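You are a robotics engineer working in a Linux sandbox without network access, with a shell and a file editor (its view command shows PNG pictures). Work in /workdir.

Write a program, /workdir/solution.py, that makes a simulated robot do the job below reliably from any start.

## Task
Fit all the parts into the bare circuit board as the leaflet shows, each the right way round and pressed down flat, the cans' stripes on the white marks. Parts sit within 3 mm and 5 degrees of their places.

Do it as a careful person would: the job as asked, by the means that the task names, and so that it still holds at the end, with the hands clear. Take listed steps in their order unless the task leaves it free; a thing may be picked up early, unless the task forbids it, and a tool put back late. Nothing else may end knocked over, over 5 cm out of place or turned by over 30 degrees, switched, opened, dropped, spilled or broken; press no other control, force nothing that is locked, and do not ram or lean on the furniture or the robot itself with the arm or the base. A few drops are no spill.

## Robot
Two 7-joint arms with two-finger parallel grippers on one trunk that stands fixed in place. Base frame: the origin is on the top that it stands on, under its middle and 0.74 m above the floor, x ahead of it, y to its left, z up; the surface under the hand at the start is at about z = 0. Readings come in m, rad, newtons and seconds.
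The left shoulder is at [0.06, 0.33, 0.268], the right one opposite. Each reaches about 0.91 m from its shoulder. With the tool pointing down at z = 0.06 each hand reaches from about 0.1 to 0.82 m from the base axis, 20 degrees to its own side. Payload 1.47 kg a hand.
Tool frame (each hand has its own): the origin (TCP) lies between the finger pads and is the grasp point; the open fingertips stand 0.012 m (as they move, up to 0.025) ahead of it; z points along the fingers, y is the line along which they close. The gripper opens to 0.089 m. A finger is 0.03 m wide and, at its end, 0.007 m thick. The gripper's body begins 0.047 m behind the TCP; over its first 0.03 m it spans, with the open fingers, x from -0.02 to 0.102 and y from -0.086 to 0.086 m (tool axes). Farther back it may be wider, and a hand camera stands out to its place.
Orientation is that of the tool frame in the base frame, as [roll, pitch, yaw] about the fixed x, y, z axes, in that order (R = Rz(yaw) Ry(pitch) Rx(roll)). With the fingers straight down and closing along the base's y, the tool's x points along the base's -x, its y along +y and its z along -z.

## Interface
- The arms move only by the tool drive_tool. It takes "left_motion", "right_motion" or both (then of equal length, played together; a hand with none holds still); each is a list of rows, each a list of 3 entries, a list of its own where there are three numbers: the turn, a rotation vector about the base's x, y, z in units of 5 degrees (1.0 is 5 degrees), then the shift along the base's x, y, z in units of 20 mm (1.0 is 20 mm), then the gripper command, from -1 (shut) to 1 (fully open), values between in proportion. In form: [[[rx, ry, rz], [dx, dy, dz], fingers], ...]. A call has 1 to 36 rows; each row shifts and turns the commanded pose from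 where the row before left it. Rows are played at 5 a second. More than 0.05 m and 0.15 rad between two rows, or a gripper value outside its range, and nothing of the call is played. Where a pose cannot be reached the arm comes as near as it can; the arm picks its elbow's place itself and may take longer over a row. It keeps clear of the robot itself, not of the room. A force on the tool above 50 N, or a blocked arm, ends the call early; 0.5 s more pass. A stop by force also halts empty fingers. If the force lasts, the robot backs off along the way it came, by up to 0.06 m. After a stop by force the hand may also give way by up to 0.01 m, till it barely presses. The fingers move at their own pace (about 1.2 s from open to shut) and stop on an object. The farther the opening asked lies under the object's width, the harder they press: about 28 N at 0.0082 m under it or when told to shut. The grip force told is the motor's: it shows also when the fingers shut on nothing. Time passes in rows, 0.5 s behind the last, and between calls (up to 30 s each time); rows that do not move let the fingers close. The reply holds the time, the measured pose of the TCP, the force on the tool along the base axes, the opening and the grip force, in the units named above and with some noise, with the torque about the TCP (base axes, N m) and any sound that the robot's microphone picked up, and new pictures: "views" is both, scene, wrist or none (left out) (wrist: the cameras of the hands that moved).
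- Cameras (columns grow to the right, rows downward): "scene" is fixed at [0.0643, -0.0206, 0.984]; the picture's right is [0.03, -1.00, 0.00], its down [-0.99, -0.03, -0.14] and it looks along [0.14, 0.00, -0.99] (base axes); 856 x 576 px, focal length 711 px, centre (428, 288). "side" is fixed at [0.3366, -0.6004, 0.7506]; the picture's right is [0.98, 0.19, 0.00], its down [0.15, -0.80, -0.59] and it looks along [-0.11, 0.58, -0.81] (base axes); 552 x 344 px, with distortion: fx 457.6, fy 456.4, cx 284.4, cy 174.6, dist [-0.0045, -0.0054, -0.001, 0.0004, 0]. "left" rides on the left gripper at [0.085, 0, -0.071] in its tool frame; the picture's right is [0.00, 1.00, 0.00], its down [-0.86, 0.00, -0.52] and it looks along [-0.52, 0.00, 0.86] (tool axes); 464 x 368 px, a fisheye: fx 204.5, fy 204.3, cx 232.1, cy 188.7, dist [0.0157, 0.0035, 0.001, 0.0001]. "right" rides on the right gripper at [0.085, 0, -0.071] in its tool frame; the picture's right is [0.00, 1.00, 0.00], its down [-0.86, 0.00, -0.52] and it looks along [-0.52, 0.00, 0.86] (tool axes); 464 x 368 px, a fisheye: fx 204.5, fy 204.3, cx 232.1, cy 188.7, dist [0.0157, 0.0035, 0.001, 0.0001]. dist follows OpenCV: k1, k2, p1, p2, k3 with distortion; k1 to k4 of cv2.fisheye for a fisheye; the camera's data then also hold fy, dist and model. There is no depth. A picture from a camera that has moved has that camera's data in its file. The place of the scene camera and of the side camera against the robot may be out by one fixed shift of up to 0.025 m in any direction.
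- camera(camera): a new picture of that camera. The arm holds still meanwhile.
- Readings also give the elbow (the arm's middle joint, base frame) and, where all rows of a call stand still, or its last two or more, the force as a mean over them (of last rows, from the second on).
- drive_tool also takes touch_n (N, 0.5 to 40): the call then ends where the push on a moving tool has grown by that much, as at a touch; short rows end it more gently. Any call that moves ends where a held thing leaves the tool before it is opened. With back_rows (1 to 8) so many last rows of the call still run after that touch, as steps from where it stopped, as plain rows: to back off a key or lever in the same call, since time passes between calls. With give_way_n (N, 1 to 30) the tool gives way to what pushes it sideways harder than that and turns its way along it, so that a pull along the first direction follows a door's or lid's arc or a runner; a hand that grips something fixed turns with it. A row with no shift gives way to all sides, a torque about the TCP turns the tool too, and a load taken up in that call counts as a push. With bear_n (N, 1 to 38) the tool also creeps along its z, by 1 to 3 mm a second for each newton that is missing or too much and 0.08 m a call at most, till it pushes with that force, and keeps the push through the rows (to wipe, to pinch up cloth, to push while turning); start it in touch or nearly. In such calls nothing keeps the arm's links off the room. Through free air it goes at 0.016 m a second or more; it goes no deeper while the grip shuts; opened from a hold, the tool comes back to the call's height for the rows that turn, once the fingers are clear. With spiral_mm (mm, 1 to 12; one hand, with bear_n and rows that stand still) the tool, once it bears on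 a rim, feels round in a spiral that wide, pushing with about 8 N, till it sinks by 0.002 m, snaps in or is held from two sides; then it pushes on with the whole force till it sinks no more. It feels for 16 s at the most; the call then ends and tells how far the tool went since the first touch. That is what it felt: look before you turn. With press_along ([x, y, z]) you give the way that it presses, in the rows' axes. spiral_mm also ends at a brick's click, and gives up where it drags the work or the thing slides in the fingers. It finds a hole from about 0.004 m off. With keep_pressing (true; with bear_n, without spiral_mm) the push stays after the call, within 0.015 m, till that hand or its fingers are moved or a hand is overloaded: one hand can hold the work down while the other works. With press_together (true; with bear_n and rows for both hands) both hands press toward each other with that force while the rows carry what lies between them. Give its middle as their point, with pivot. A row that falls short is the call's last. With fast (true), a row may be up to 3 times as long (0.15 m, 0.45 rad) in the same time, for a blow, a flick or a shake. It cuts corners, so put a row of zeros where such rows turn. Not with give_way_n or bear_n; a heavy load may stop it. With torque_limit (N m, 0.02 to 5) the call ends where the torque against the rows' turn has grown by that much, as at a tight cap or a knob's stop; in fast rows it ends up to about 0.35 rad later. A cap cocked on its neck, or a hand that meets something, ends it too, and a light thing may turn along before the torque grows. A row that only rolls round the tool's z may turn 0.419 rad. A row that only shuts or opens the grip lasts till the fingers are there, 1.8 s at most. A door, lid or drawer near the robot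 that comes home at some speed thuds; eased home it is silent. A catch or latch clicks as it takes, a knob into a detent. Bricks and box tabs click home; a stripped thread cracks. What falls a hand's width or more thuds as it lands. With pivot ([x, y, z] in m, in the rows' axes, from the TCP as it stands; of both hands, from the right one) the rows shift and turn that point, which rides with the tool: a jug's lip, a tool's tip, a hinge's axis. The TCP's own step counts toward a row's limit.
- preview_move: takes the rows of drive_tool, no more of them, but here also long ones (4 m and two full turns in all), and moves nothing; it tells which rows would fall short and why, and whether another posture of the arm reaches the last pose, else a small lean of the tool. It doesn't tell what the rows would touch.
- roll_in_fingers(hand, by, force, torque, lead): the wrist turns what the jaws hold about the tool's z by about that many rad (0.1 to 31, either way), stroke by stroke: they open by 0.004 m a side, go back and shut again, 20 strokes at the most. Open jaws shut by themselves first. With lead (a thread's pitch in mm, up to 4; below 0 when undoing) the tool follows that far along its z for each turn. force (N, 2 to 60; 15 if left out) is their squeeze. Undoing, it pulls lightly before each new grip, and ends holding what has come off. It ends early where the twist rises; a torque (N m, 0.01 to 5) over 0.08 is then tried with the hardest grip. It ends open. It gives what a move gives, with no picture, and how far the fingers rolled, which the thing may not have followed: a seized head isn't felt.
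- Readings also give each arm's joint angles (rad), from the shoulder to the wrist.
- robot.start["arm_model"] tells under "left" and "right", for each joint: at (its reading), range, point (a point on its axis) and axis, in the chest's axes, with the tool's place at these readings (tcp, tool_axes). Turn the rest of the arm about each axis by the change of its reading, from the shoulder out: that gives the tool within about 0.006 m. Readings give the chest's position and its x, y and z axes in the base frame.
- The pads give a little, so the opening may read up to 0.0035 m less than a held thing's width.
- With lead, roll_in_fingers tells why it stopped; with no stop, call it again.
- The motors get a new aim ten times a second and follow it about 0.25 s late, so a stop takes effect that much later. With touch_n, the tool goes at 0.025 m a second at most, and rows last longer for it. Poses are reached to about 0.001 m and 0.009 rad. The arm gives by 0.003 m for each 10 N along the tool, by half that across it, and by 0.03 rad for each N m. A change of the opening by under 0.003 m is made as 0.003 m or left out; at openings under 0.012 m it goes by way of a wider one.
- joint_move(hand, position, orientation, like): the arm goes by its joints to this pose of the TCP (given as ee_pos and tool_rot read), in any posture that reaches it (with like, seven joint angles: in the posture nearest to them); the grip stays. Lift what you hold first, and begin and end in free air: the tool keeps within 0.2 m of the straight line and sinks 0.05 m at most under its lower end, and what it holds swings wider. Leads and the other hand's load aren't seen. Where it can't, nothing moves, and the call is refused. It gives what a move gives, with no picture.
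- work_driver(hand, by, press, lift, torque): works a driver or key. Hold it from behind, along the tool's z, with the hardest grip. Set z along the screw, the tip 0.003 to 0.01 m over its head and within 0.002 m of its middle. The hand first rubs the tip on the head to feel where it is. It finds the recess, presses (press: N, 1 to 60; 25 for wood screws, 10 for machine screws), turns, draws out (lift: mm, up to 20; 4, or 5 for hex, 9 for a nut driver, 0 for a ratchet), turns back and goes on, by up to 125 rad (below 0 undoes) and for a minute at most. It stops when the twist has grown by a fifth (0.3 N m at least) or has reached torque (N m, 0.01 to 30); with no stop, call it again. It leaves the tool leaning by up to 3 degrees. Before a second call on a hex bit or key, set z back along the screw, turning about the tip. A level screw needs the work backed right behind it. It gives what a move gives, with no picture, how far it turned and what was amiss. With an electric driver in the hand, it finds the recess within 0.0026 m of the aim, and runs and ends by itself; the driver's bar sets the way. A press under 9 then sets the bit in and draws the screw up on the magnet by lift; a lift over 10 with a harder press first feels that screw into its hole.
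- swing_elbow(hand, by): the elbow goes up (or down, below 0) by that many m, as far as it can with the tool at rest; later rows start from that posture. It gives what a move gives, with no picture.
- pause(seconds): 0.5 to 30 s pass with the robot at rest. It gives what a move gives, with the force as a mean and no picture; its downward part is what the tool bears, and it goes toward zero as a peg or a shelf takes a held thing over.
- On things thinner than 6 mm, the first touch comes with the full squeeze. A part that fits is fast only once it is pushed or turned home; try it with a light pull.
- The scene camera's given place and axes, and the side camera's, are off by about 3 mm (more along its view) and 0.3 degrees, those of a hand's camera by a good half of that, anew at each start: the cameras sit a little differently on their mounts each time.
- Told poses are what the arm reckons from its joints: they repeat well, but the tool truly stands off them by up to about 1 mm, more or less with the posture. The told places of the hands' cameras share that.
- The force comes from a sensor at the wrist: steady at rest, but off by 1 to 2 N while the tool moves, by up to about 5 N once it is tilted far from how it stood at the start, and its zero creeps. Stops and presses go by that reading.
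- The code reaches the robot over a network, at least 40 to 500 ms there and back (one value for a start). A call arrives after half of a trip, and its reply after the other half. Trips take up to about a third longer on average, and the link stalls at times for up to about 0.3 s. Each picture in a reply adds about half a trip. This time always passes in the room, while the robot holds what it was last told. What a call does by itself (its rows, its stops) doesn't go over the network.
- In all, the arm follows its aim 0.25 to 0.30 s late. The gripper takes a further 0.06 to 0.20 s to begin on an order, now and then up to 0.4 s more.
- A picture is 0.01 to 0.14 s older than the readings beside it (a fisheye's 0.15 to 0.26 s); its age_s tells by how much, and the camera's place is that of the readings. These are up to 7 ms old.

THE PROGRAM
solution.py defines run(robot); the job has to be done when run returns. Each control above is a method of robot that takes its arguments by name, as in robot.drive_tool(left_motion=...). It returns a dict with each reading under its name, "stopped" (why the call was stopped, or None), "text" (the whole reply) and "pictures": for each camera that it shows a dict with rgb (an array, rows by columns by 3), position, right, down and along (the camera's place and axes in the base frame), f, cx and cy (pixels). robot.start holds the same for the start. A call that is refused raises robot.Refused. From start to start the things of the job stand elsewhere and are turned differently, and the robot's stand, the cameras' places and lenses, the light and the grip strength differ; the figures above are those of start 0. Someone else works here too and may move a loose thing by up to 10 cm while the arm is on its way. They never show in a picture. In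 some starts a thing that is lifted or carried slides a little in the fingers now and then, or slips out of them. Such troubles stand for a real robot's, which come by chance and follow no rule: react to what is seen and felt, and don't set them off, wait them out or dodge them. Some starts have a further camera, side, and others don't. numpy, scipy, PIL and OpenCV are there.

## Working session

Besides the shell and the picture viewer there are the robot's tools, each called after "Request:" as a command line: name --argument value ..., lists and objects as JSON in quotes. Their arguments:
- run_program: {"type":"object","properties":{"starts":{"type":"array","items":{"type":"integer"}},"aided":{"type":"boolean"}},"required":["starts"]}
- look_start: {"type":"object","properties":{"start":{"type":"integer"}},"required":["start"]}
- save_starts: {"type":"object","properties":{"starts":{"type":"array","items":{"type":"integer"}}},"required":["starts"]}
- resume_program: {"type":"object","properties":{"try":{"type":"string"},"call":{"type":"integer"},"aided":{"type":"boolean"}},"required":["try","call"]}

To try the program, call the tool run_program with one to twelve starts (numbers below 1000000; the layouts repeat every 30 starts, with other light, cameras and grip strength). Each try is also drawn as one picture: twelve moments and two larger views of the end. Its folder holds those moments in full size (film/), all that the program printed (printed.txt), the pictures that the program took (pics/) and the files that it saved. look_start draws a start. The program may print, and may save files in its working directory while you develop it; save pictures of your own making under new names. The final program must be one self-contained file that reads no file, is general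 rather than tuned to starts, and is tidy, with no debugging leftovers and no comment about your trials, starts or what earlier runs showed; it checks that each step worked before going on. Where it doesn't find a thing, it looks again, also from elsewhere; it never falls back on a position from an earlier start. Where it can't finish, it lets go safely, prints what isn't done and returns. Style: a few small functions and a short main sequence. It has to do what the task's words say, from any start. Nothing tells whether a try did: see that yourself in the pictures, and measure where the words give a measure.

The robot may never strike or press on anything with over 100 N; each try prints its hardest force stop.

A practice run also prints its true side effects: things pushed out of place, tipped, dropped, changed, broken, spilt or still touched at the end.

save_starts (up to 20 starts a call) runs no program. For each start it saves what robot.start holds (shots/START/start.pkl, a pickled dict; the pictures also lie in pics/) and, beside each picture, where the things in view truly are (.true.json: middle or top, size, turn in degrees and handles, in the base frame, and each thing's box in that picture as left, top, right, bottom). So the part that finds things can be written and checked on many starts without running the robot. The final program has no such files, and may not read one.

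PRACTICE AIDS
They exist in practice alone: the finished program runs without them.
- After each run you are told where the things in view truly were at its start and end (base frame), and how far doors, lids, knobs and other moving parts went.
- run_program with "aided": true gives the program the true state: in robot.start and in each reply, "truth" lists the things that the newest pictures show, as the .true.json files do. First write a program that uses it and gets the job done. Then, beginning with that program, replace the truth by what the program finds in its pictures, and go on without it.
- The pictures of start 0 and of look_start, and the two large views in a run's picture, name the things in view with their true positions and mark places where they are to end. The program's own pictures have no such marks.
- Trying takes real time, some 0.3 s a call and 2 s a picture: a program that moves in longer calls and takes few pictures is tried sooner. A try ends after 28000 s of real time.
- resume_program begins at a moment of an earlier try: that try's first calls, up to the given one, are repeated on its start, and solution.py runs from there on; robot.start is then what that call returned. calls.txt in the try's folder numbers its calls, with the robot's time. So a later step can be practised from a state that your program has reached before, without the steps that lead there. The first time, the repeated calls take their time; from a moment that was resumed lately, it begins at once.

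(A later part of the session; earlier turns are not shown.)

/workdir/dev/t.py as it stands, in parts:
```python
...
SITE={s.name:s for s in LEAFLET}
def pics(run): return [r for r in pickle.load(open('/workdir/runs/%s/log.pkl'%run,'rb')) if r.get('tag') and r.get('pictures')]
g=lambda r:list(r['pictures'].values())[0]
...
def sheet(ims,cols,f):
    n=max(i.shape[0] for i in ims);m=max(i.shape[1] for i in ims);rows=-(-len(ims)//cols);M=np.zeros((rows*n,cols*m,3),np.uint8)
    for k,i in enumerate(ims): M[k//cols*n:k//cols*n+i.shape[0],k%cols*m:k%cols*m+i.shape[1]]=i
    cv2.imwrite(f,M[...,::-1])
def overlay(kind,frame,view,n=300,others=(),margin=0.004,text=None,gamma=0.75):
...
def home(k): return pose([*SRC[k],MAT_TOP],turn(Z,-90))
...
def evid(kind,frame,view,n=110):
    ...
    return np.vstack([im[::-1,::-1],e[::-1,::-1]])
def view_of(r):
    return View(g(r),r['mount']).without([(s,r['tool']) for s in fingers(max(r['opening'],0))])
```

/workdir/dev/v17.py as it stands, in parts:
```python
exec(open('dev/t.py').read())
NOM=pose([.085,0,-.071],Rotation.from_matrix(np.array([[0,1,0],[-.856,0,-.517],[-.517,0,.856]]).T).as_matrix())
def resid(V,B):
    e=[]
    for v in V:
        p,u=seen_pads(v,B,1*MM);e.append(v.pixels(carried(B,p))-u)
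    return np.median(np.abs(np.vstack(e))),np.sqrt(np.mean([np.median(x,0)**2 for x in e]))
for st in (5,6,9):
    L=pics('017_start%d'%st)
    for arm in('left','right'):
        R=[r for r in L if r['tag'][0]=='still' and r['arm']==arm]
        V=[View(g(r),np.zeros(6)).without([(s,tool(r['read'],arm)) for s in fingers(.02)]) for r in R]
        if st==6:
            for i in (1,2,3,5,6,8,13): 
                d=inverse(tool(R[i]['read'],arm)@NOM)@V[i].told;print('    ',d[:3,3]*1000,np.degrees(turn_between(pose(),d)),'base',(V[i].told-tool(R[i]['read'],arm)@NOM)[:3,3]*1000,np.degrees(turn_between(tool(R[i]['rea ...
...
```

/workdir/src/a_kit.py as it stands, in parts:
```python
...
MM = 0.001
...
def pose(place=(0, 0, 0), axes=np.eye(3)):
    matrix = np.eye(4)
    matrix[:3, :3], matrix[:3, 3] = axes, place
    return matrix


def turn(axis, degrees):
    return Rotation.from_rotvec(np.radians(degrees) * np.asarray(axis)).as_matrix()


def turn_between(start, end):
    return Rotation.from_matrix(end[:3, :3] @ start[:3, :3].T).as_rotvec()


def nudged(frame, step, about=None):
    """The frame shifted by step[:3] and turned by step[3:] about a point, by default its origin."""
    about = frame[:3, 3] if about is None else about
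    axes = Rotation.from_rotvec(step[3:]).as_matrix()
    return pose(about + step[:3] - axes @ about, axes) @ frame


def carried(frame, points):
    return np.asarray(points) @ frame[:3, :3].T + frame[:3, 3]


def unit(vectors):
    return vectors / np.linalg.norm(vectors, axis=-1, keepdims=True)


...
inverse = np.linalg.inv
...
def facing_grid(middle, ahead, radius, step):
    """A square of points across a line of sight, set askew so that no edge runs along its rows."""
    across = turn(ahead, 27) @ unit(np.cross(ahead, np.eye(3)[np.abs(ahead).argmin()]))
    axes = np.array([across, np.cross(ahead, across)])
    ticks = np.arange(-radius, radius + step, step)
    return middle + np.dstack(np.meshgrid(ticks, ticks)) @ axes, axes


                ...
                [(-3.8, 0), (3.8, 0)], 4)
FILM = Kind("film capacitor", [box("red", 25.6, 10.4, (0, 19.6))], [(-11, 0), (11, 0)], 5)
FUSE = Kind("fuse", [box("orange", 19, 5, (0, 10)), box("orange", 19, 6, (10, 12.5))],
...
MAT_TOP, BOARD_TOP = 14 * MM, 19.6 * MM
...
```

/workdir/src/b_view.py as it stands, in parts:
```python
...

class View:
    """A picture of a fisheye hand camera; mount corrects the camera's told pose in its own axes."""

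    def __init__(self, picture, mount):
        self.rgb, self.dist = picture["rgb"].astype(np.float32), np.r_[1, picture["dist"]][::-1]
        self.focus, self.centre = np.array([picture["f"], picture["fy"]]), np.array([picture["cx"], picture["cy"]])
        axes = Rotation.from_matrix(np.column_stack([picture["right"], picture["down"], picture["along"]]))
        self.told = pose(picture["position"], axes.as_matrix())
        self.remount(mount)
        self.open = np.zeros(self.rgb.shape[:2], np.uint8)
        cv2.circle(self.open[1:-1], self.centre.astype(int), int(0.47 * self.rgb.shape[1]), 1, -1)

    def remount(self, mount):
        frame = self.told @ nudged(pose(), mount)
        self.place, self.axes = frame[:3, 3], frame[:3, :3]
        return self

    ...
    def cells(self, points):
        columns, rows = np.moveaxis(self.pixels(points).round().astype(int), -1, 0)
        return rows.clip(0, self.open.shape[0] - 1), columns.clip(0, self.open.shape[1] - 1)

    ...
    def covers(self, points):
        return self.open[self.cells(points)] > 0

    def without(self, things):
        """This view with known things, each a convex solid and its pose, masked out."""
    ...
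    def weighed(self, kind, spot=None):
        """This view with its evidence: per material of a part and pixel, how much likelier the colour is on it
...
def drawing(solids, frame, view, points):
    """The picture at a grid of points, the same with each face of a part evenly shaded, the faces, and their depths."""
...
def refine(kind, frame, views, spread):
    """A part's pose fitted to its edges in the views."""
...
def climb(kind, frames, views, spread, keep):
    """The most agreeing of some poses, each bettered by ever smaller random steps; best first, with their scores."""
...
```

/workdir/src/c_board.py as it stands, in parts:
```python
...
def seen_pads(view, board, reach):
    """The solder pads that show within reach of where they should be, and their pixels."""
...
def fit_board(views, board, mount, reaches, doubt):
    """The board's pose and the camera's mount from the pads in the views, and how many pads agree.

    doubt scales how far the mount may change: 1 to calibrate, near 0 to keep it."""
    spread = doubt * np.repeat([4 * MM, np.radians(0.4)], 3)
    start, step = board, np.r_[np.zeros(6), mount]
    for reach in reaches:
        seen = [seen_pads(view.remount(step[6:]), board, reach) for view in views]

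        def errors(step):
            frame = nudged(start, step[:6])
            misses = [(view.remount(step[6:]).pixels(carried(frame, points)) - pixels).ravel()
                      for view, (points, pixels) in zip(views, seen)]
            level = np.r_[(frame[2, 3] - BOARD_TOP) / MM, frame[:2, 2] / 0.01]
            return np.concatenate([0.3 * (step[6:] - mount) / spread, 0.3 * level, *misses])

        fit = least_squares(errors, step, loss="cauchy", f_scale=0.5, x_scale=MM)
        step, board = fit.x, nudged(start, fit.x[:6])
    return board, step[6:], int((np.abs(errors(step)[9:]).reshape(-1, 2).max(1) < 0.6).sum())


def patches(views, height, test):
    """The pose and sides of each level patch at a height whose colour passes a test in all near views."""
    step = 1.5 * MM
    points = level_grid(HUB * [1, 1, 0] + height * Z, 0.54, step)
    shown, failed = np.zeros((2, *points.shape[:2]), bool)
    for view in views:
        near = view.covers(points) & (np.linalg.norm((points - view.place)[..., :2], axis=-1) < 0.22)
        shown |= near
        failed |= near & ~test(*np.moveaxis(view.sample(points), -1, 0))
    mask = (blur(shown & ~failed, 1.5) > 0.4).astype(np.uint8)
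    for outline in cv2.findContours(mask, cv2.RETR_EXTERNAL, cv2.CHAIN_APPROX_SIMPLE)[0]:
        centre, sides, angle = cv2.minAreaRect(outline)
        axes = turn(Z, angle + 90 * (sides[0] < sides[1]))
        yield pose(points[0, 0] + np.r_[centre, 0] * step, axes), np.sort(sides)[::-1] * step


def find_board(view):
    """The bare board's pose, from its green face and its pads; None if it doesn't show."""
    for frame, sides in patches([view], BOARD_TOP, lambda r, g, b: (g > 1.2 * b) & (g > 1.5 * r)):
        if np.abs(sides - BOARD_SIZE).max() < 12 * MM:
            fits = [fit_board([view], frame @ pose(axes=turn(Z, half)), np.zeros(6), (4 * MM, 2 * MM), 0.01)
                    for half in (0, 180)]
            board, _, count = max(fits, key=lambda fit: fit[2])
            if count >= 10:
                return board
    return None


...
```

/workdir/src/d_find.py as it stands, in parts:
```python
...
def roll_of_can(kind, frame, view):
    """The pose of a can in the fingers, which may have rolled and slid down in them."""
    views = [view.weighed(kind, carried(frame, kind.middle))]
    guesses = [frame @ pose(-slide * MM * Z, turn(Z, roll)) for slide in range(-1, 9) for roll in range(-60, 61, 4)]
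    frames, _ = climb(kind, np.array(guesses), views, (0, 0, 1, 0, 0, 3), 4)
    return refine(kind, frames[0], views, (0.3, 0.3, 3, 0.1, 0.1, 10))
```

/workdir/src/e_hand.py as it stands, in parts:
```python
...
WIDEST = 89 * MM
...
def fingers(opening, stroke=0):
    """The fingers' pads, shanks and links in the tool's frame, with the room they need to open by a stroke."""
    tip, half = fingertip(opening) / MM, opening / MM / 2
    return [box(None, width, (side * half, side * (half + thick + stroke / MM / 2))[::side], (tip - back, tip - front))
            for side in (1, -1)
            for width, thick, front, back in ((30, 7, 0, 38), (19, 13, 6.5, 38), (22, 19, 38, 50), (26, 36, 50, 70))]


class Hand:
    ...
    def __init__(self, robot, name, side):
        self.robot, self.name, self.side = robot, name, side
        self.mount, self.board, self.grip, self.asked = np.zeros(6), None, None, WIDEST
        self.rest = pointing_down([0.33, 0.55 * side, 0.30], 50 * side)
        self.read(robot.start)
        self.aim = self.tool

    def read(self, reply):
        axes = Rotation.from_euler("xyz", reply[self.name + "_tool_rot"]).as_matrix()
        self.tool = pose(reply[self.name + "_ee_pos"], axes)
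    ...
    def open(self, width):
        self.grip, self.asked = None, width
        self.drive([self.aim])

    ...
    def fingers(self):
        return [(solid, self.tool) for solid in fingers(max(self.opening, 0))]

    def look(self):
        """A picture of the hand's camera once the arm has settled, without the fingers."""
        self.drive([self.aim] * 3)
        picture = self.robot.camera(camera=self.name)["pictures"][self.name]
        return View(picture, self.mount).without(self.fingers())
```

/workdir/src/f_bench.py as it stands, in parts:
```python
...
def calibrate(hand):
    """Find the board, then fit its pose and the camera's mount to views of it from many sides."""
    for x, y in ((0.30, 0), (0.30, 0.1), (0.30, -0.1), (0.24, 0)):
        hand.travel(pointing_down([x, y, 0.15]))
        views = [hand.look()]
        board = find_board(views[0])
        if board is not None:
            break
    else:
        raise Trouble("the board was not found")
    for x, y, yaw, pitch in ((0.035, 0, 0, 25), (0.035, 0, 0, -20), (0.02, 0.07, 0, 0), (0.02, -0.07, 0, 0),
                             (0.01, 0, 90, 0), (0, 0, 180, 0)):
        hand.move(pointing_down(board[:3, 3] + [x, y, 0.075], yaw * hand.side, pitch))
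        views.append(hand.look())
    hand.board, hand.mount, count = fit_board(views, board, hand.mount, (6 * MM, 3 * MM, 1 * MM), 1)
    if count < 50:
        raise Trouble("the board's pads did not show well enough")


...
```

```bash
cd /workdir
python3 - <<'E'
import re
p='/workdir/src/b_view.py';s=open(p).read()
old=s[s.index('class View:'):s.index('        self.open = np.zeros')]
new='''def told_pose(picture):
    axes = Rotation.from_matrix(np.column_stack([picture["right"], picture["down"], picture["along"]]))
    return pose(picture["position"], axes.as_matrix())


class View:
    """A picture of a fisheye hand camera, taken with the tool at a pose; mount is the camera's pose on the tool."""

    def __init__(self, picture, tool, mount):
        self.rgb, self.dist = picture["rgb"].astype(np.float32), np.r_[1, picture["dist"]][::-1]
        self.focus, self.centre = np.array([picture["f"], picture["fy"]]), np.array([picture["cx"], picture["cy"]])
        self.tool = tool
        self.remount(mount)
'''
s=s.replace(old,new)
s=s.replace('''        frame = self.told @ nudged(pose(), mount)
''','''        frame = self.tool @ mount
''')
open(p,'w').write(s)
p='/workdir/src/c_board.py';s=open(p).read()
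old=s[s.index('    spread = doubt'):s.index('def patches')]
new='''    spread = doubt * np.repeat([4 * MM, np.radians(0.4)], 3)
    step = np.zeros(12)

    def moved(step):
        return nudged(board, step[:6]), nudged(mount, step[6:])

    def errors(step, seen):
        frame, camera = moved(step)
        misses = [(view.remount(camera).pixels(carried(frame, points)) - pixels).ravel()
                  for view, (points, pixels) in zip(views, seen)]
        level = np.r_[(frame[2, 3] - BOARD_TOP) / MM, frame[:2, 2] / 0.01]
        return np.concatenate([0.3 * step[6:] / spread, 0.3 * level, *misses])

    for reach in reaches:
        seen = [seen_pads(view.remount(moved(step)[1]), moved(step)[0], reach) for view in views]
        step = least_squares(errors, step, loss="cauchy", f_scale=0.5, x_scale=MM, args=[seen]).x
    return *moved(step), int((np.abs(errors(step, seen)[9:]).reshape(-1, 2).max(1) < 0.6).sum())


'''
s=s.replace(old,new)
s=s.replace('def find_board(view):','def find_board(view, mount):').replace('np.zeros(6), (4 * MM, 2 * MM), 0.01)','mount, (4 * MM, 2 * MM), 0.01)')
open(p,'w').write(s)
p='/workdir/src/e_hand.py';s=open(p).read()
s=s.replace('self.mount, self.board, self.grip, self.asked = np.zeros(6), None, None, WIDEST','self.board, self.grip, self.asked = None, None, WIDEST')
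s=s.replace('''        self.aim = self.tool

    def read''','''        self.aim = self.tool
        self.mount = inverse(self.tool) @ told_pose(robot.start["pictures"][name])

    def read''')
s=s.replace('''        picture = self.robot.camera(camera=self.name)["pictures"][self.name]
        return View(picture, self.mount).without(self.fingers())''','''        settled, reply = self.tool, self.robot.camera(camera=self.name)
        self.read(reply)
        tool = nudged(settled, np.r_[(self.tool - settled)[:3, 3], turn_between(settled, self.tool)] / 2)
        return View(reply["pictures"][self.name], tool, self.mount).without(self.fingers())''')
open(p,'w').write(s)
p='/workdir/src/f_bench.py';s=open(p).read()
s=s.replace('find_board(views[0])','find_board(views[0], hand.mount)')
open(p,'w').write(s)
p='/workdir/dev/t.py';s=open(p).read()
s=s[:s.index('def view_of')]+'''NOM=pose([.085,0,-.071],Rotation.from_matrix(np.array([[0,1,0],[-.856,0,-.517],[-.517,0,.856]]).T).as_matrix())
def view_of(r,mount=None):
    return View(g(r),r['tool'],r['mount'] if mount is None else mount).without([(s,r['tool']) for s in fingers(max(r['opening'],0))])
def recal(run):
    L=pics(run);out={}
    for arm in('left','right'):
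        V=[view_of(r,NOM) for r in L if r['arm']==arm and r['tag'][1]=='calibrate']
        out[arm]=fit_board(V,pose([.245,-.03,.0196],turn(Z,-90)),NOM,(6*MM,3*MM,1*MM),1)
    for r in L: r['board'],r['mount']=out[r['arm']][:2]
    return L,out
def dsc(F,ref): return '%s%s'%(((F[:3,3]-ref[:3,3])*1000).round(1),np.degrees(turn_between(ref,F)).round(1))
TRUE_BOARD=pose([.245,-.03,.0196],turn(Z,-90))
'''
open(p,'w').write(s)
E
python3 - <<'E'
import pickle
L=pickle.load(open('/workdir/runs/018_start1/log.pkl','rb'));print(L[0].keys())
import glob;print(open('/workdir/runs/018_start1/calls.txt').read()[:600])
E
cat > dev/v18.py <<'E'
exec(open('dev/t.py').read())
for run in('018_start1','018_start2'):
  L,C=recal(run)
  for a in C: print(run,a,dsc(C[a][0],TRUE_BOARD),dsc(C[a][1],NOM),C[a][2])
  seen=set()
  for r in L:
    k,c=r['tag']
    if c=='take_standing' and k not in seen:
        seen.add(k);v=view_of(r);kind=SITE[k].kind;H=pose((r['board']-TRUE_BOARD)[:3,3])@home(k)
        F=refine(kind,H,[v],[2,2,.01,.01,.01,10]);G=refine(kind,H,[v],[2,2,.01,.01,.01,.01])
        print('  ',k,r['arm'],np.round(r['tool'][:2,0]),dsc(F,H),dsc(G,H))
    if c=='check_roll':
        f=r['tool']@r['grip'][0];print('     roll',k,r['arm'],dsc(roll_of_can(SITE[k].kind,f,view_of(r)),f))
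E
python3 dev/v18.py; tail -22 runs/018_start1/trace.txt | cut -c1-250
```

```text
dict_keys(['tag', 'arm', 'pictures', 'truth', 'tool', 'opening', 'mount', 'board', 'grip', 'time', 'n', 'loose', 'seated', 'mats'])
1 3.0 s drive_tool
2 5.4 s drive_tool
3 6.9 s drive_tool
4 7.2 s camera
5 9.5 s drive_tool
6 11.0 s drive_tool
7 11.3 s camera
8 13.5 s drive_tool
9 14.9 s drive_tool
10 15.3 s camera
11 16.9 s drive_tool
12 18.4 s drive_tool
13 18.7 s camera
14 20.5 s drive_tool
15 21.9 s drive_tool
16 22.3 s camera
17 25.7 s drive_tool
18 27.3 s drive_tool
19 27.6 s camera
20 31.0 s drive_tool
21 32.4 s drive_tool
22 32.7 s camera
23 41.4 s drive_tool
24 42.8 s drive_tool
25 43.1 s camera
26 45.4 s drive_tool
27 46.8 s drive_tool
28 47.1 s camera
29 49.8 s drive_tool
30 51.2 s drive_tool
31 51.6 s camera
32 
018_start1 left [0.2 0.9 0.9][ 0.1 -0.   0.3] [-0.6  0.7 -0.9][ 0.  -0.4 -0.2] 145
018_start1 right [ 0.  -0.   0.6][-0.   0.1  0.1] [ 0.5 -0.1  0.1][ 0.  -0.1 -0.1] 199
   K1 left [ 0. -1.] [ 0.3 -0.8 -0. ][-0.   0.   0.1] [ 0.3 -0.8 -0. ][-0.  0.  0.]
   BZ right [-1.  0.] [-0.3 -0.  -0. ][ 0.  -0.   5.1] [-0.3 -0.  -0. ][-0. -0.  0.]
   T2 right [1. 0.] [ 0.4 -0.2 -0. ][-0. -0.  0.] [ 0.4 -0.2 -0. ][-0. -0.  0.]
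   J1 right [ 1. -0.] [ 0.6 -0.2 -0. ][-0.   0.  -1.5] [ 0.6 -0.3 -0. ][-0.  0. -0.]
   C5 left [1. 0.] [-0.3 -0.6 -0. ][-0.  -0.   1.7] [-0.4 -0.5 -0. ][-0. -0.  0.]
   C6 left [1. 0.] [-0.5 -0.3  0. ][-0.  -0.  -1.1] [-0.4 -0.3  0. ][-0. -0. -0.]
   F1 right [-1.  0.] [-0.2 -0.1 -0. ][-0.   0.   1.3] [-0.1 -0.1 -0. ][-0.  0.  0.]
   F2 right [ 1. -0.] [-0.2 -0.  -0. ][-0.  -0.   0.2] [-0.2  0.  -0. ][ 0. -0.  0.]
   C1 right [-1.  0.] [-0.3  0.1 -0. ][-0.  -0.   1.9] [-0.3  0.  -0. ][-0. -0.  0.]
     roll C1 right [0.4 0.2 1.2][-0.   0.  -1.3]
   C2 right [-1.  0.] [-0.2  0.3 -0. ][-0.  0.  1.] [-0.2  0.2 -0. ][-0.  0.  0.]
     roll C2 right [ 0.4  0.1 -1. ][0.  0.  0.2]
   C3 left [-1.  0.] [ 0.  -0.6 -0. ][-0.   0.  -0.2] [ 0.  -0.5 -0. ][-0.  0. -0.]
     roll C3 left [ 0.3 -0.3 -0.2][-0.   0.  -2.8]
   U1 left [-0. -1.] [1.2 0.2 0. ][-0.   0.   0.7] [1.2 0.1 0. ][-0.  0.  0.]
   Q1 left [-1. -0.] [-0.  -0.6 -0. ][ 0. -0.  0.] [-0.  -0.6 -0. ][ 0. -0.  0.]
   Q2 right [0. 1.] [ 0.4  0.6 -0. ][ 0.  -0.   0.3] [ 0.4  0.6 -0. ][ 0. -0.  0.]
   C4 left [ 1. -0.] [ 0.4 -0.1 -0. ][-0.  -0.   1.6] [ 0.4 -0.1 -0. ][-0. -0.  0.]
   L1 left [1. 0.] [ 1.  -0.4 -0. ][ 0.  -0.   1.5] [ 0.9 -0.2 -0. ][ 0. -0.  0.]
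   T1 left [-1. -0.] [-0.7 -0.3 -0. ][ 0.  -0.   0.3] [-0.7 -0.4 -0. ][-0. -0.  0.]
018_start2 left [-0.2  0.   0.7][-0.1  0.2 -0.1] [ 1.6  1.  -3.6][0.1 0.1 0.2] 198
018_start2 right [-0.7 -0.2  0.6][-0.  -0.  -0.1] [ 2.4 -0.7 -0.8][-0.2 -0.3  0. ] 190
   K1 left [ 0. -1.] [-0.2 -0.4 -0. ][-0.  -0.   0.3] [-0.2 -0.4 -0. ][-0. -0.  0.]
   BZ right [-1.  0.] [-0.4 -0.3 -0. ][-0.  -0.   3.8] [-0.4 -0.3 -0. ][-0. -0.  0.]
   T2 right [1. 0.] [ 0.1  0.2 -0. ][-0.   0.  -0.2] [ 0.1  0.1 -0. ][-0. -0. -0.]
   J1 right [ 1. -0.] [-0.3  0.1 -0. ][-0.   0.   0.1] [-0.3  0.1 -0. ][-0.  0.  0.]
   C5 left [ 1. -0.] [-1.  -0.4  0. ][ 0.  -0.   2.3] [-1.2 -0.3  0. ][ 0. -0.  0.]
   C6 left [1. 0.] [-1.7 -0.   0. ][ 0.  -0.  -0.6] [-1.7 -0.1  0. ][-0. -0. -0.]
   F1 right [-1. -0.] [-0.2 -0.1 -0. ][-0.   0.   1.4] [-0.2 -0.1 -0. ][-0.  0.  0.]
   F2 right [1. 0.] [ 0.  -0.4 -0. ][-0. -0. -1.] [ 0.1 -0.3 -0. ][-0. -0. -0.]
   C1 right [-1. -0.] [-0.1 -0.2 -0. ][-0.   0.   0.3] [-0.1 -0.2 -0. ][-0.  0.  0.]
     roll C1 right [0.3 0.1 0.6][0. 0. 0.]
   C2 right [-1.  0.] [-0.5 -0.  -0. ][-0.  0. -0.] [-0.5 -0.  -0. ][-0.  0. -0.]
     roll C2 right [0.3 0.  0.7][ 0.   0.  -0.3]
   C3 left [-1.  0.] [-0.3 -0.4 -0. ][-0.  -0.  -1.6] [-0.3 -0.3 -0. ][-0.  0. -0.]
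     roll C3 left [ 0.2 -0.1 -1.3][ 0.   0.  -1.1]
   U1 left [-0. -1.] [0.5 0.1 0. ][-0.   0.   0.4] [0.5 0.1 0. ][-0.  0.  0.]
   Q1 left [-1.  0.] [-0.2 -0.3 -0. ][-0.  -0.   0.3] [-0.2 -0.3 -0. ][-0. -0.  0.]
   Q2 right [1. 0.] [1.2 0.6 0. ][ 0.   0.  -0.1] [1.2 0.5 0. ][-0.  0. -0.]
   C4 left [ 1. -0.] [ 0.  -0.1 -0. ][-0.  -0.  -4.2] [ 0.  -0.1 -0. ][ 0. -0. -0.]
   L1 left [1. 0.] [ 1.  -0.8 -0. ][-0.   0.   1.7] [ 1.  -0.6 -0. ][-0.  0.  0.]
   T1 left [-1.  0.] [-0.3  0.  -0. ][ 0.  -0.  -0.2] [-0.3  0.1 -0. ][ 0. -0. -0.]
[1465] TROUBLE the pins did not find their holes ['_run_code', '<module>', 'run', 'run', 'fit', 'insert']
[1477] STOPPED 1048 stopped in row 7 (right hand): the force on the tool changed by as much as was asked; the commanded pose now lies on the row's line, as far along as t
[1483] ===== C4 call 1053
[1496] choose left [(np.float64(0.14), 'l', 254, 25, True), (np.float64(0.19), 'r', 175, 25, False), (np.float64(0.22), 'l', 164, 25, False), (np.float64(0.24), 'l', 74, 25, False)]
[1510] confirm [ 260. -347.   14.][0. 0. 0.] -> [ 260.6 -346.5   14. ][  0.   -0.  -51.4]
[1510] TROUBLE the part faces another way than it seemed to ['_run_code', '<module>', 'run', 'run', 'fit', 'take_standing']
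[1513] choose left [(np.float64(0.09), 'l', 22, 25, True), (np.float64(0.13), 'l', 202, 25, False), (np.float64(0.16), 'r', 47, 25, False), (np.float64(0.2), 'r', 227, 25, False)]
[1526] confirm [ 260.6 -346.5   14. ][  0.   -0.  -51.4] -> [ 260.3 -346.3   14. ][ 0.  -0.   0.2]
[1526] TROUBLE the part faces another way than it seemed to ['_run_code', '<module>', 'run', 'run', 'fit', 'take_standing']
[1529] choose left [(np.float64(0.13), 'l', 254, 25, True), (np.float64(0.2), 'r', 175, 25, False), (np.float64(0.21), 'l', 164, 25, False), (np.float64(0.23), 'l', 74, 25, False)]
[1544] confirm [ 260.3 -346.3   14. ][ 0.  -0.   0.2] -> [ 260.8 -346.6   14. ][  0.   -0.  -43.2]
[1544] TROUBLE the part faces another way than it seemed to ['_run_code', '<module>', 'run', 'run', 'fit', 'take_standing']
[1547] ===== L1 call 1076
[1547] choose left [(np.float64(0.07), 'l', 252, 14, True), (np.float64(0.15), 'l', 72, 14, False), (np.float64(0.15), 'l', 162, 35, False), (np.float64(0.19), 'r', 191, 14, False)]
[1552] confirm [ 260. -291.   14.][0. 0. 0.] -> [ 261.3 -290.7   14. ][ 0.  -0.   0.8]
[1560] closed 14.400000000000007 14.4 [ 0.1 -0.6  0.3][ 0.1 -0.2 -0.3] [-0.1  0.4 -0.3]
[1579] press seated [ 0.4  0.4 -0. ][-0.1 -0.1 -0. ] path 10.0/-0 7.7/-0 6.9/2 6.0/6 5.6/9 5.3/12 4.4/13 4.2/17 3.6/20 3.1/23 -0.0/21
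[1583] ===== T1 call 1102
[1583] choose left [(np.float64(0.0), 'l', 33, 42, True), (np.float64(0.01), 'r', 62, 42, False), (np.float64(0.04), 'l', 213, 42, False), (np.float64(0.05), 'r', 242, 42, False)]
[1594] confirm [322. 160.  14.][0. 0. 0.] -> [322.1 160.3  14. ][ 0.  -0.   0.4]
[1603] closed 42.0 41.9 [-0.4 -0.1  0.3][-0.1 -0.2  0.2] [-0.1  0.3 -0.7]
[1617] press seated [-0.4  0.2  1.5][-0.1 -0.2  0.1] path 9.7/-0 7.3/0 6.3/1 4.9/5 3.9/8 3.3/11 1.6/10
```

```bash
cd /workdir && sed -i 's/^MAT_TOP, BOARD_TOP = .*/MAT_TOP, BOARD_TOP = 14 * MM, 20 * MM/' src/a_kit.py && sed -i 's/TRUE_BOARD=pose(\[.245,-.03,.0196\]/TRUE_BOARD=pose([.245,-.03,.02]/' dev/t.py && cat > dev/v19.py <<'E'
exec(open('dev/t.py').read())
ims=[]
for run in('018_start1','018_start2'):
  L,C=recal(run)
  seen=set()
  for r in L:
    k,c=r['tag']
    if c=='take_standing' and k not in seen and k in('C5','C6','L1','U1'):
        seen.add(k);v=view_of(r);kind=SITE[k].kind;H=pose((r['board']-TRUE_BOARD)[:3,3])@home(k)
        ims.append(overlay(kind,H,v,380,gamma=.55)[::-1,::-1])
sheet(ims,4,'v/a.png')
E
python3 dev/v19.py
```

```text
(no output)
```

View /workdir/v/a.png

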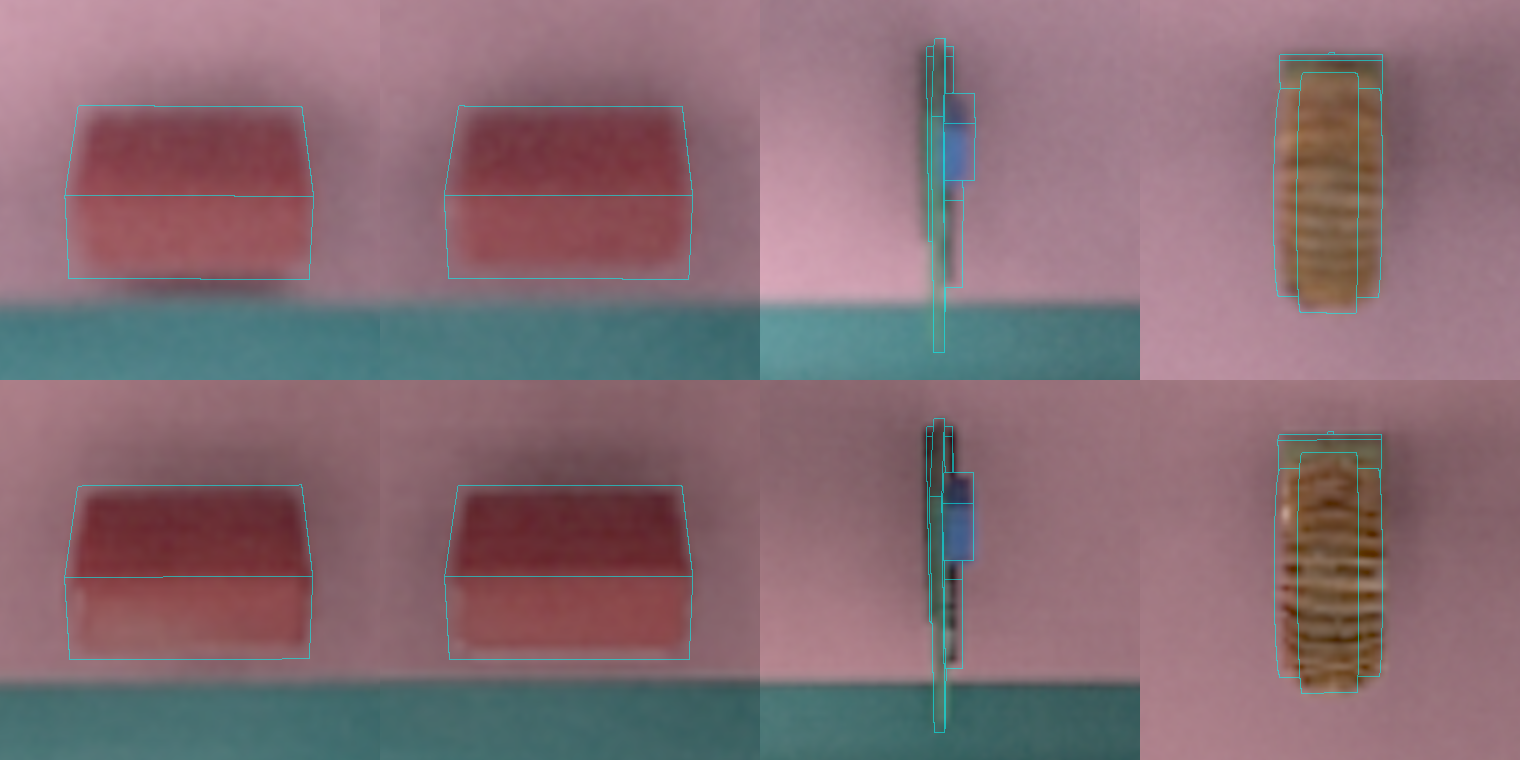

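```bash
cd /workdir && sed -i 's/box("red", 25.6, 10.4, (0, 19.6))/box("red", 24.8, 9.2, (0.6, 19))/' src/a_kit.py && cat > dev/v20.py <<'E'
exec(open('dev/t.py').read())
def dense(kind,frames,view):
    middle=carried(frames[0],kind.middle);step=0.5*MM
    points,_=facing_grid(middle,unit(middle-view.place),kind.radius+6*MM,step);cells=view.cells(points)
    mats=np.array([kind.materials.index(s.material) for s in kind.body]+[-1]);out=[]
    for f in frames:
        seen,drawn,face,_=drawing(kind.body,f,view,points)
        ev=view.evidence[(mats[face//6],*cells)].sum()*.25
        res=(np.log1p(((seen-drawn)**2).mean(-1)/40)*view.covers(points)).sum()*.25
        out.append((ev,res,(face>=0).sum()*.25))
    return np.array(out)
for run in('018_start1','018_start2'):
  L,C=recal(run)
  seen=set()
  for r in L:
    k,c=r['tag']
    if c=='take_standing' and k not in seen:
        seen.add(k);kind=SITE[k].kind;H=pose((r['board']-TRUE_BOARD)[:3,3])@home(k);mid=carried(H,kind.middle)
        v=view_of(r).without([(SITE[n].kind.hull,f) for n,f in r['loose'].items() if n!=k]).weighed(kind,mid)
        Fs=[]
        for a in(0,180,90):
            F=nudged(H,np.r_[0,0,0,0,0,np.radians(a)],mid)
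            F=climb(kind,np.array([F,F]),[v],(1.5,1.5,0,0,0,0),2)[0][0]
            Fs.append(refine(kind,F,[v],[2,2,.01,.01,.01,.01]))
        D=dense(kind,Fs,v)
        print('  %s %5s %s'%(k,r['arm'],np.round(r['tool'][:2,0])),dsc(Fs[0],H)[:16],'ev/area %.2f'%(D[0,0]/D[0,2]),'d ev',((D[1:,0]-D[0,0])/D[0,2]).round(2),'d res',((D[1:,1]-D[0,1])/D[0,2]).round(2))
E
python3 dev/v20.py
```

```text
  K1  left [ 0. -1.] [ 0.3 -0.6 -0. ] ev/area 0.91 d ev [ 0.   -0.25] d res [-0.    0.48]
  BZ right [-1.  0.] [-0.1 -0.  -0. ] ev/area 1.20 d ev [-0. -0.] d res [0.01 0.  ]
  T2 right [1. 0.] [ 0.3 -0.2 -0. ] ev/area 0.69 d ev [-0.   -0.78] d res [-0.    0.62]
  J1 right [ 1. -0.] [ 0.5 -0.2 -0. ] ev/area 1.12 d ev [ 0.01 -0.52] d res [-0.    0.26]
  C5  left [1. 0.] [ 0.1 -0.3  0. ] ev/area 1.74 d ev [ 0.  -1.4] d res [-0.    0.23]
  C6  left [1. 0.] [ 0.7 -0.3 -0. ] ev/area 1.78 d ev [ 0.01 -1.51] d res [0.   0.08]
  F1 right [-1.  0.] [ 0.1 -0.1 -0. ] ev/area 1.11 d ev [ 0.  -1.2] d res [-0.    0.59]
  F2 right [ 1. -0.] [-0.5  0.  -0. ] ev/area 0.53 d ev [ 0.   -0.92] d res [-0.   0.7]
  C1 right [-1.  0.] [-0.1 -0.  -0. ] ev/area 1.36 d ev [-0.46 -0.51] d res [0.27 0.26]
  C2 right [-1.  0.] [-0.2  0.2 -0. ] ev/area 1.19 d ev [-0.61 -0.65] d res [0.33 0.32]
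  C3  left [-1.  0.] [-0.3 -0.5 -0. ] ev/area 1.16 d ev [-0.74 -0.76] d res [0.28 0.27]
  U1  left [-0. -1.] [1.3 0.6 0. ][-0 ev/area 0.29 d ev [-0.59 -4.97] d res [0.33 1.04]
  Q1  left [-1. -0.] [ 2.6 -0.6  0. ] ev/area 0.89 d ev [-0.08 -1.27] d res [0.1  0.16]
  Q2 right [0. 1.] [ 0.4 -0.4 -0. ] ev/area 0.59 d ev [-0.16 -2.14] d res [0.38 0.51]
  C4  left [ 1. -0.] [ 0.2 -0.1 -0. ] ev/area 1.34 d ev [-0.68 -0.02] d res [ 0.01 -0.01]
  L1  left [1. 0.] [ 0.7 -0.5 -0. ] ev/area 1.52 d ev [ 0.01 -1.65] d res [-0.    0.18]
  T1  left [-1. -0.] [-0.4 -0.4 -0. ] ev/area 1.06 d ev [-0.   -0.98] d res [-0.    0.59]
  K1  left [ 0. -1.] [-0.2 -0.2 -0. ] ev/area 0.96 d ev [-0.   -0.21] d res [-0.    0.42]
  BZ right [-1.  0.] [-0.2 -0.3 -0. ] ev/area 1.15 d ev [0. 0.] d res [0.01 0.01]
  T2 right [1. 0.] [-0.   0.1 -0. ] ev/area 0.58 d ev [ 0.   -0.73] d res [-0.03  0.62]
  J1 right [ 1. -0.] [-0.6  0.1 -0. ] ev/area 1.13 d ev [-0.   -0.55] d res [0.   0.47]
  C5  left [ 1. -0.] [ 0.2 -0.2  0. ] ev/area 1.57 d ev [ 0.   -1.32] d res [0.   0.21]
  C6  left [1. 0.] [ 0.3 -0.2 -0. ] ev/area 1.69 d ev [-0.   -1.44] d res [0.   0.19]
  F1 right [-1. -0.] [ 0.1 -0.1 -0. ] ev/area 1.19 d ev [ 0.   -1.37] d res [0.   0.64]
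  F2 right [1. 0.] [-0.1 -0.4 -0. ] ev/area 0.96 d ev [ 0.   -1.17] d res [-0.01  0.6 ]
  C1 right [-1. -0.] [ 0.1 -0.2 -0. ] ev/area 1.33 d ev [-0.62 -0.66] d res [0.36 0.36]
  C2 right [-1.  0.] [-0.4  0.  -0. ] ev/area 1.21 d ev [-0.69 -0.71] d res [0.37 0.37]
  C3  left [-1.  0.] [-0.1 -0.3 -0. ] ev/area 1.22 d ev [-0.64 -0.66] d res [0.34 0.34]
  U1  left [-0. -1.] [0.5 0.4 0. ][-0 ev/area 0.25 d ev [-0.76 -5.11] d res [0.42 1.  ]
  Q1  left [-1.  0.] [ 2.6 -0.3  0. ] ev/area 0.99 d ev [-0.02 -1.41] d res [0.14 0.27]
  Q2 right [1. 0.] [0.9 0.5 0. ][-0 ev/area -0.08 d ev [ 0.13 -0.26] d res [0.67 0.82]
  C4  left [ 1. -0.] [-0.2 -0.2 -0. ] ev/area 1.35 d ev [-0.52 -0.05] d res [ 0.   -0.01]
  L1  left [1. 0.] [ 0.7 -0.8 -0. ] ev/area 1.18 d ev [-0.   -1.49] d res [-0.    0.22]
  T1  left [-1.  0.] [ 0.  0. -0.][ 0 ev/area 0.99 d ev [-0.   -0.96] d res [-0.    0.54]
```

```bash
cd /workdir && cat > dev/v19.py <<'E'
exec(open('dev/t.py').read())
ims=[]
for run in('018_start1','018_start2'):
  L,C=recal(run)
  seen=set()
  for r in L:
    k,c=r['tag']
    if c=='take_standing' and k not in seen and k in('Q1','Q2'):
        seen.add(k);v=view_of(r);kind=SITE[k].kind;H=pose((r['board']-TRUE_BOARD)[:3,3])@home(k)
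        ims.append(np.hstack([overlay(kind,H,v,440,gamma=.8)[::-1,::-1],evid(kind,H,v,220)]))
sheet(ims,2,'v/a.png')
E
python3 dev/v19.py
```

```text
(no output)
```

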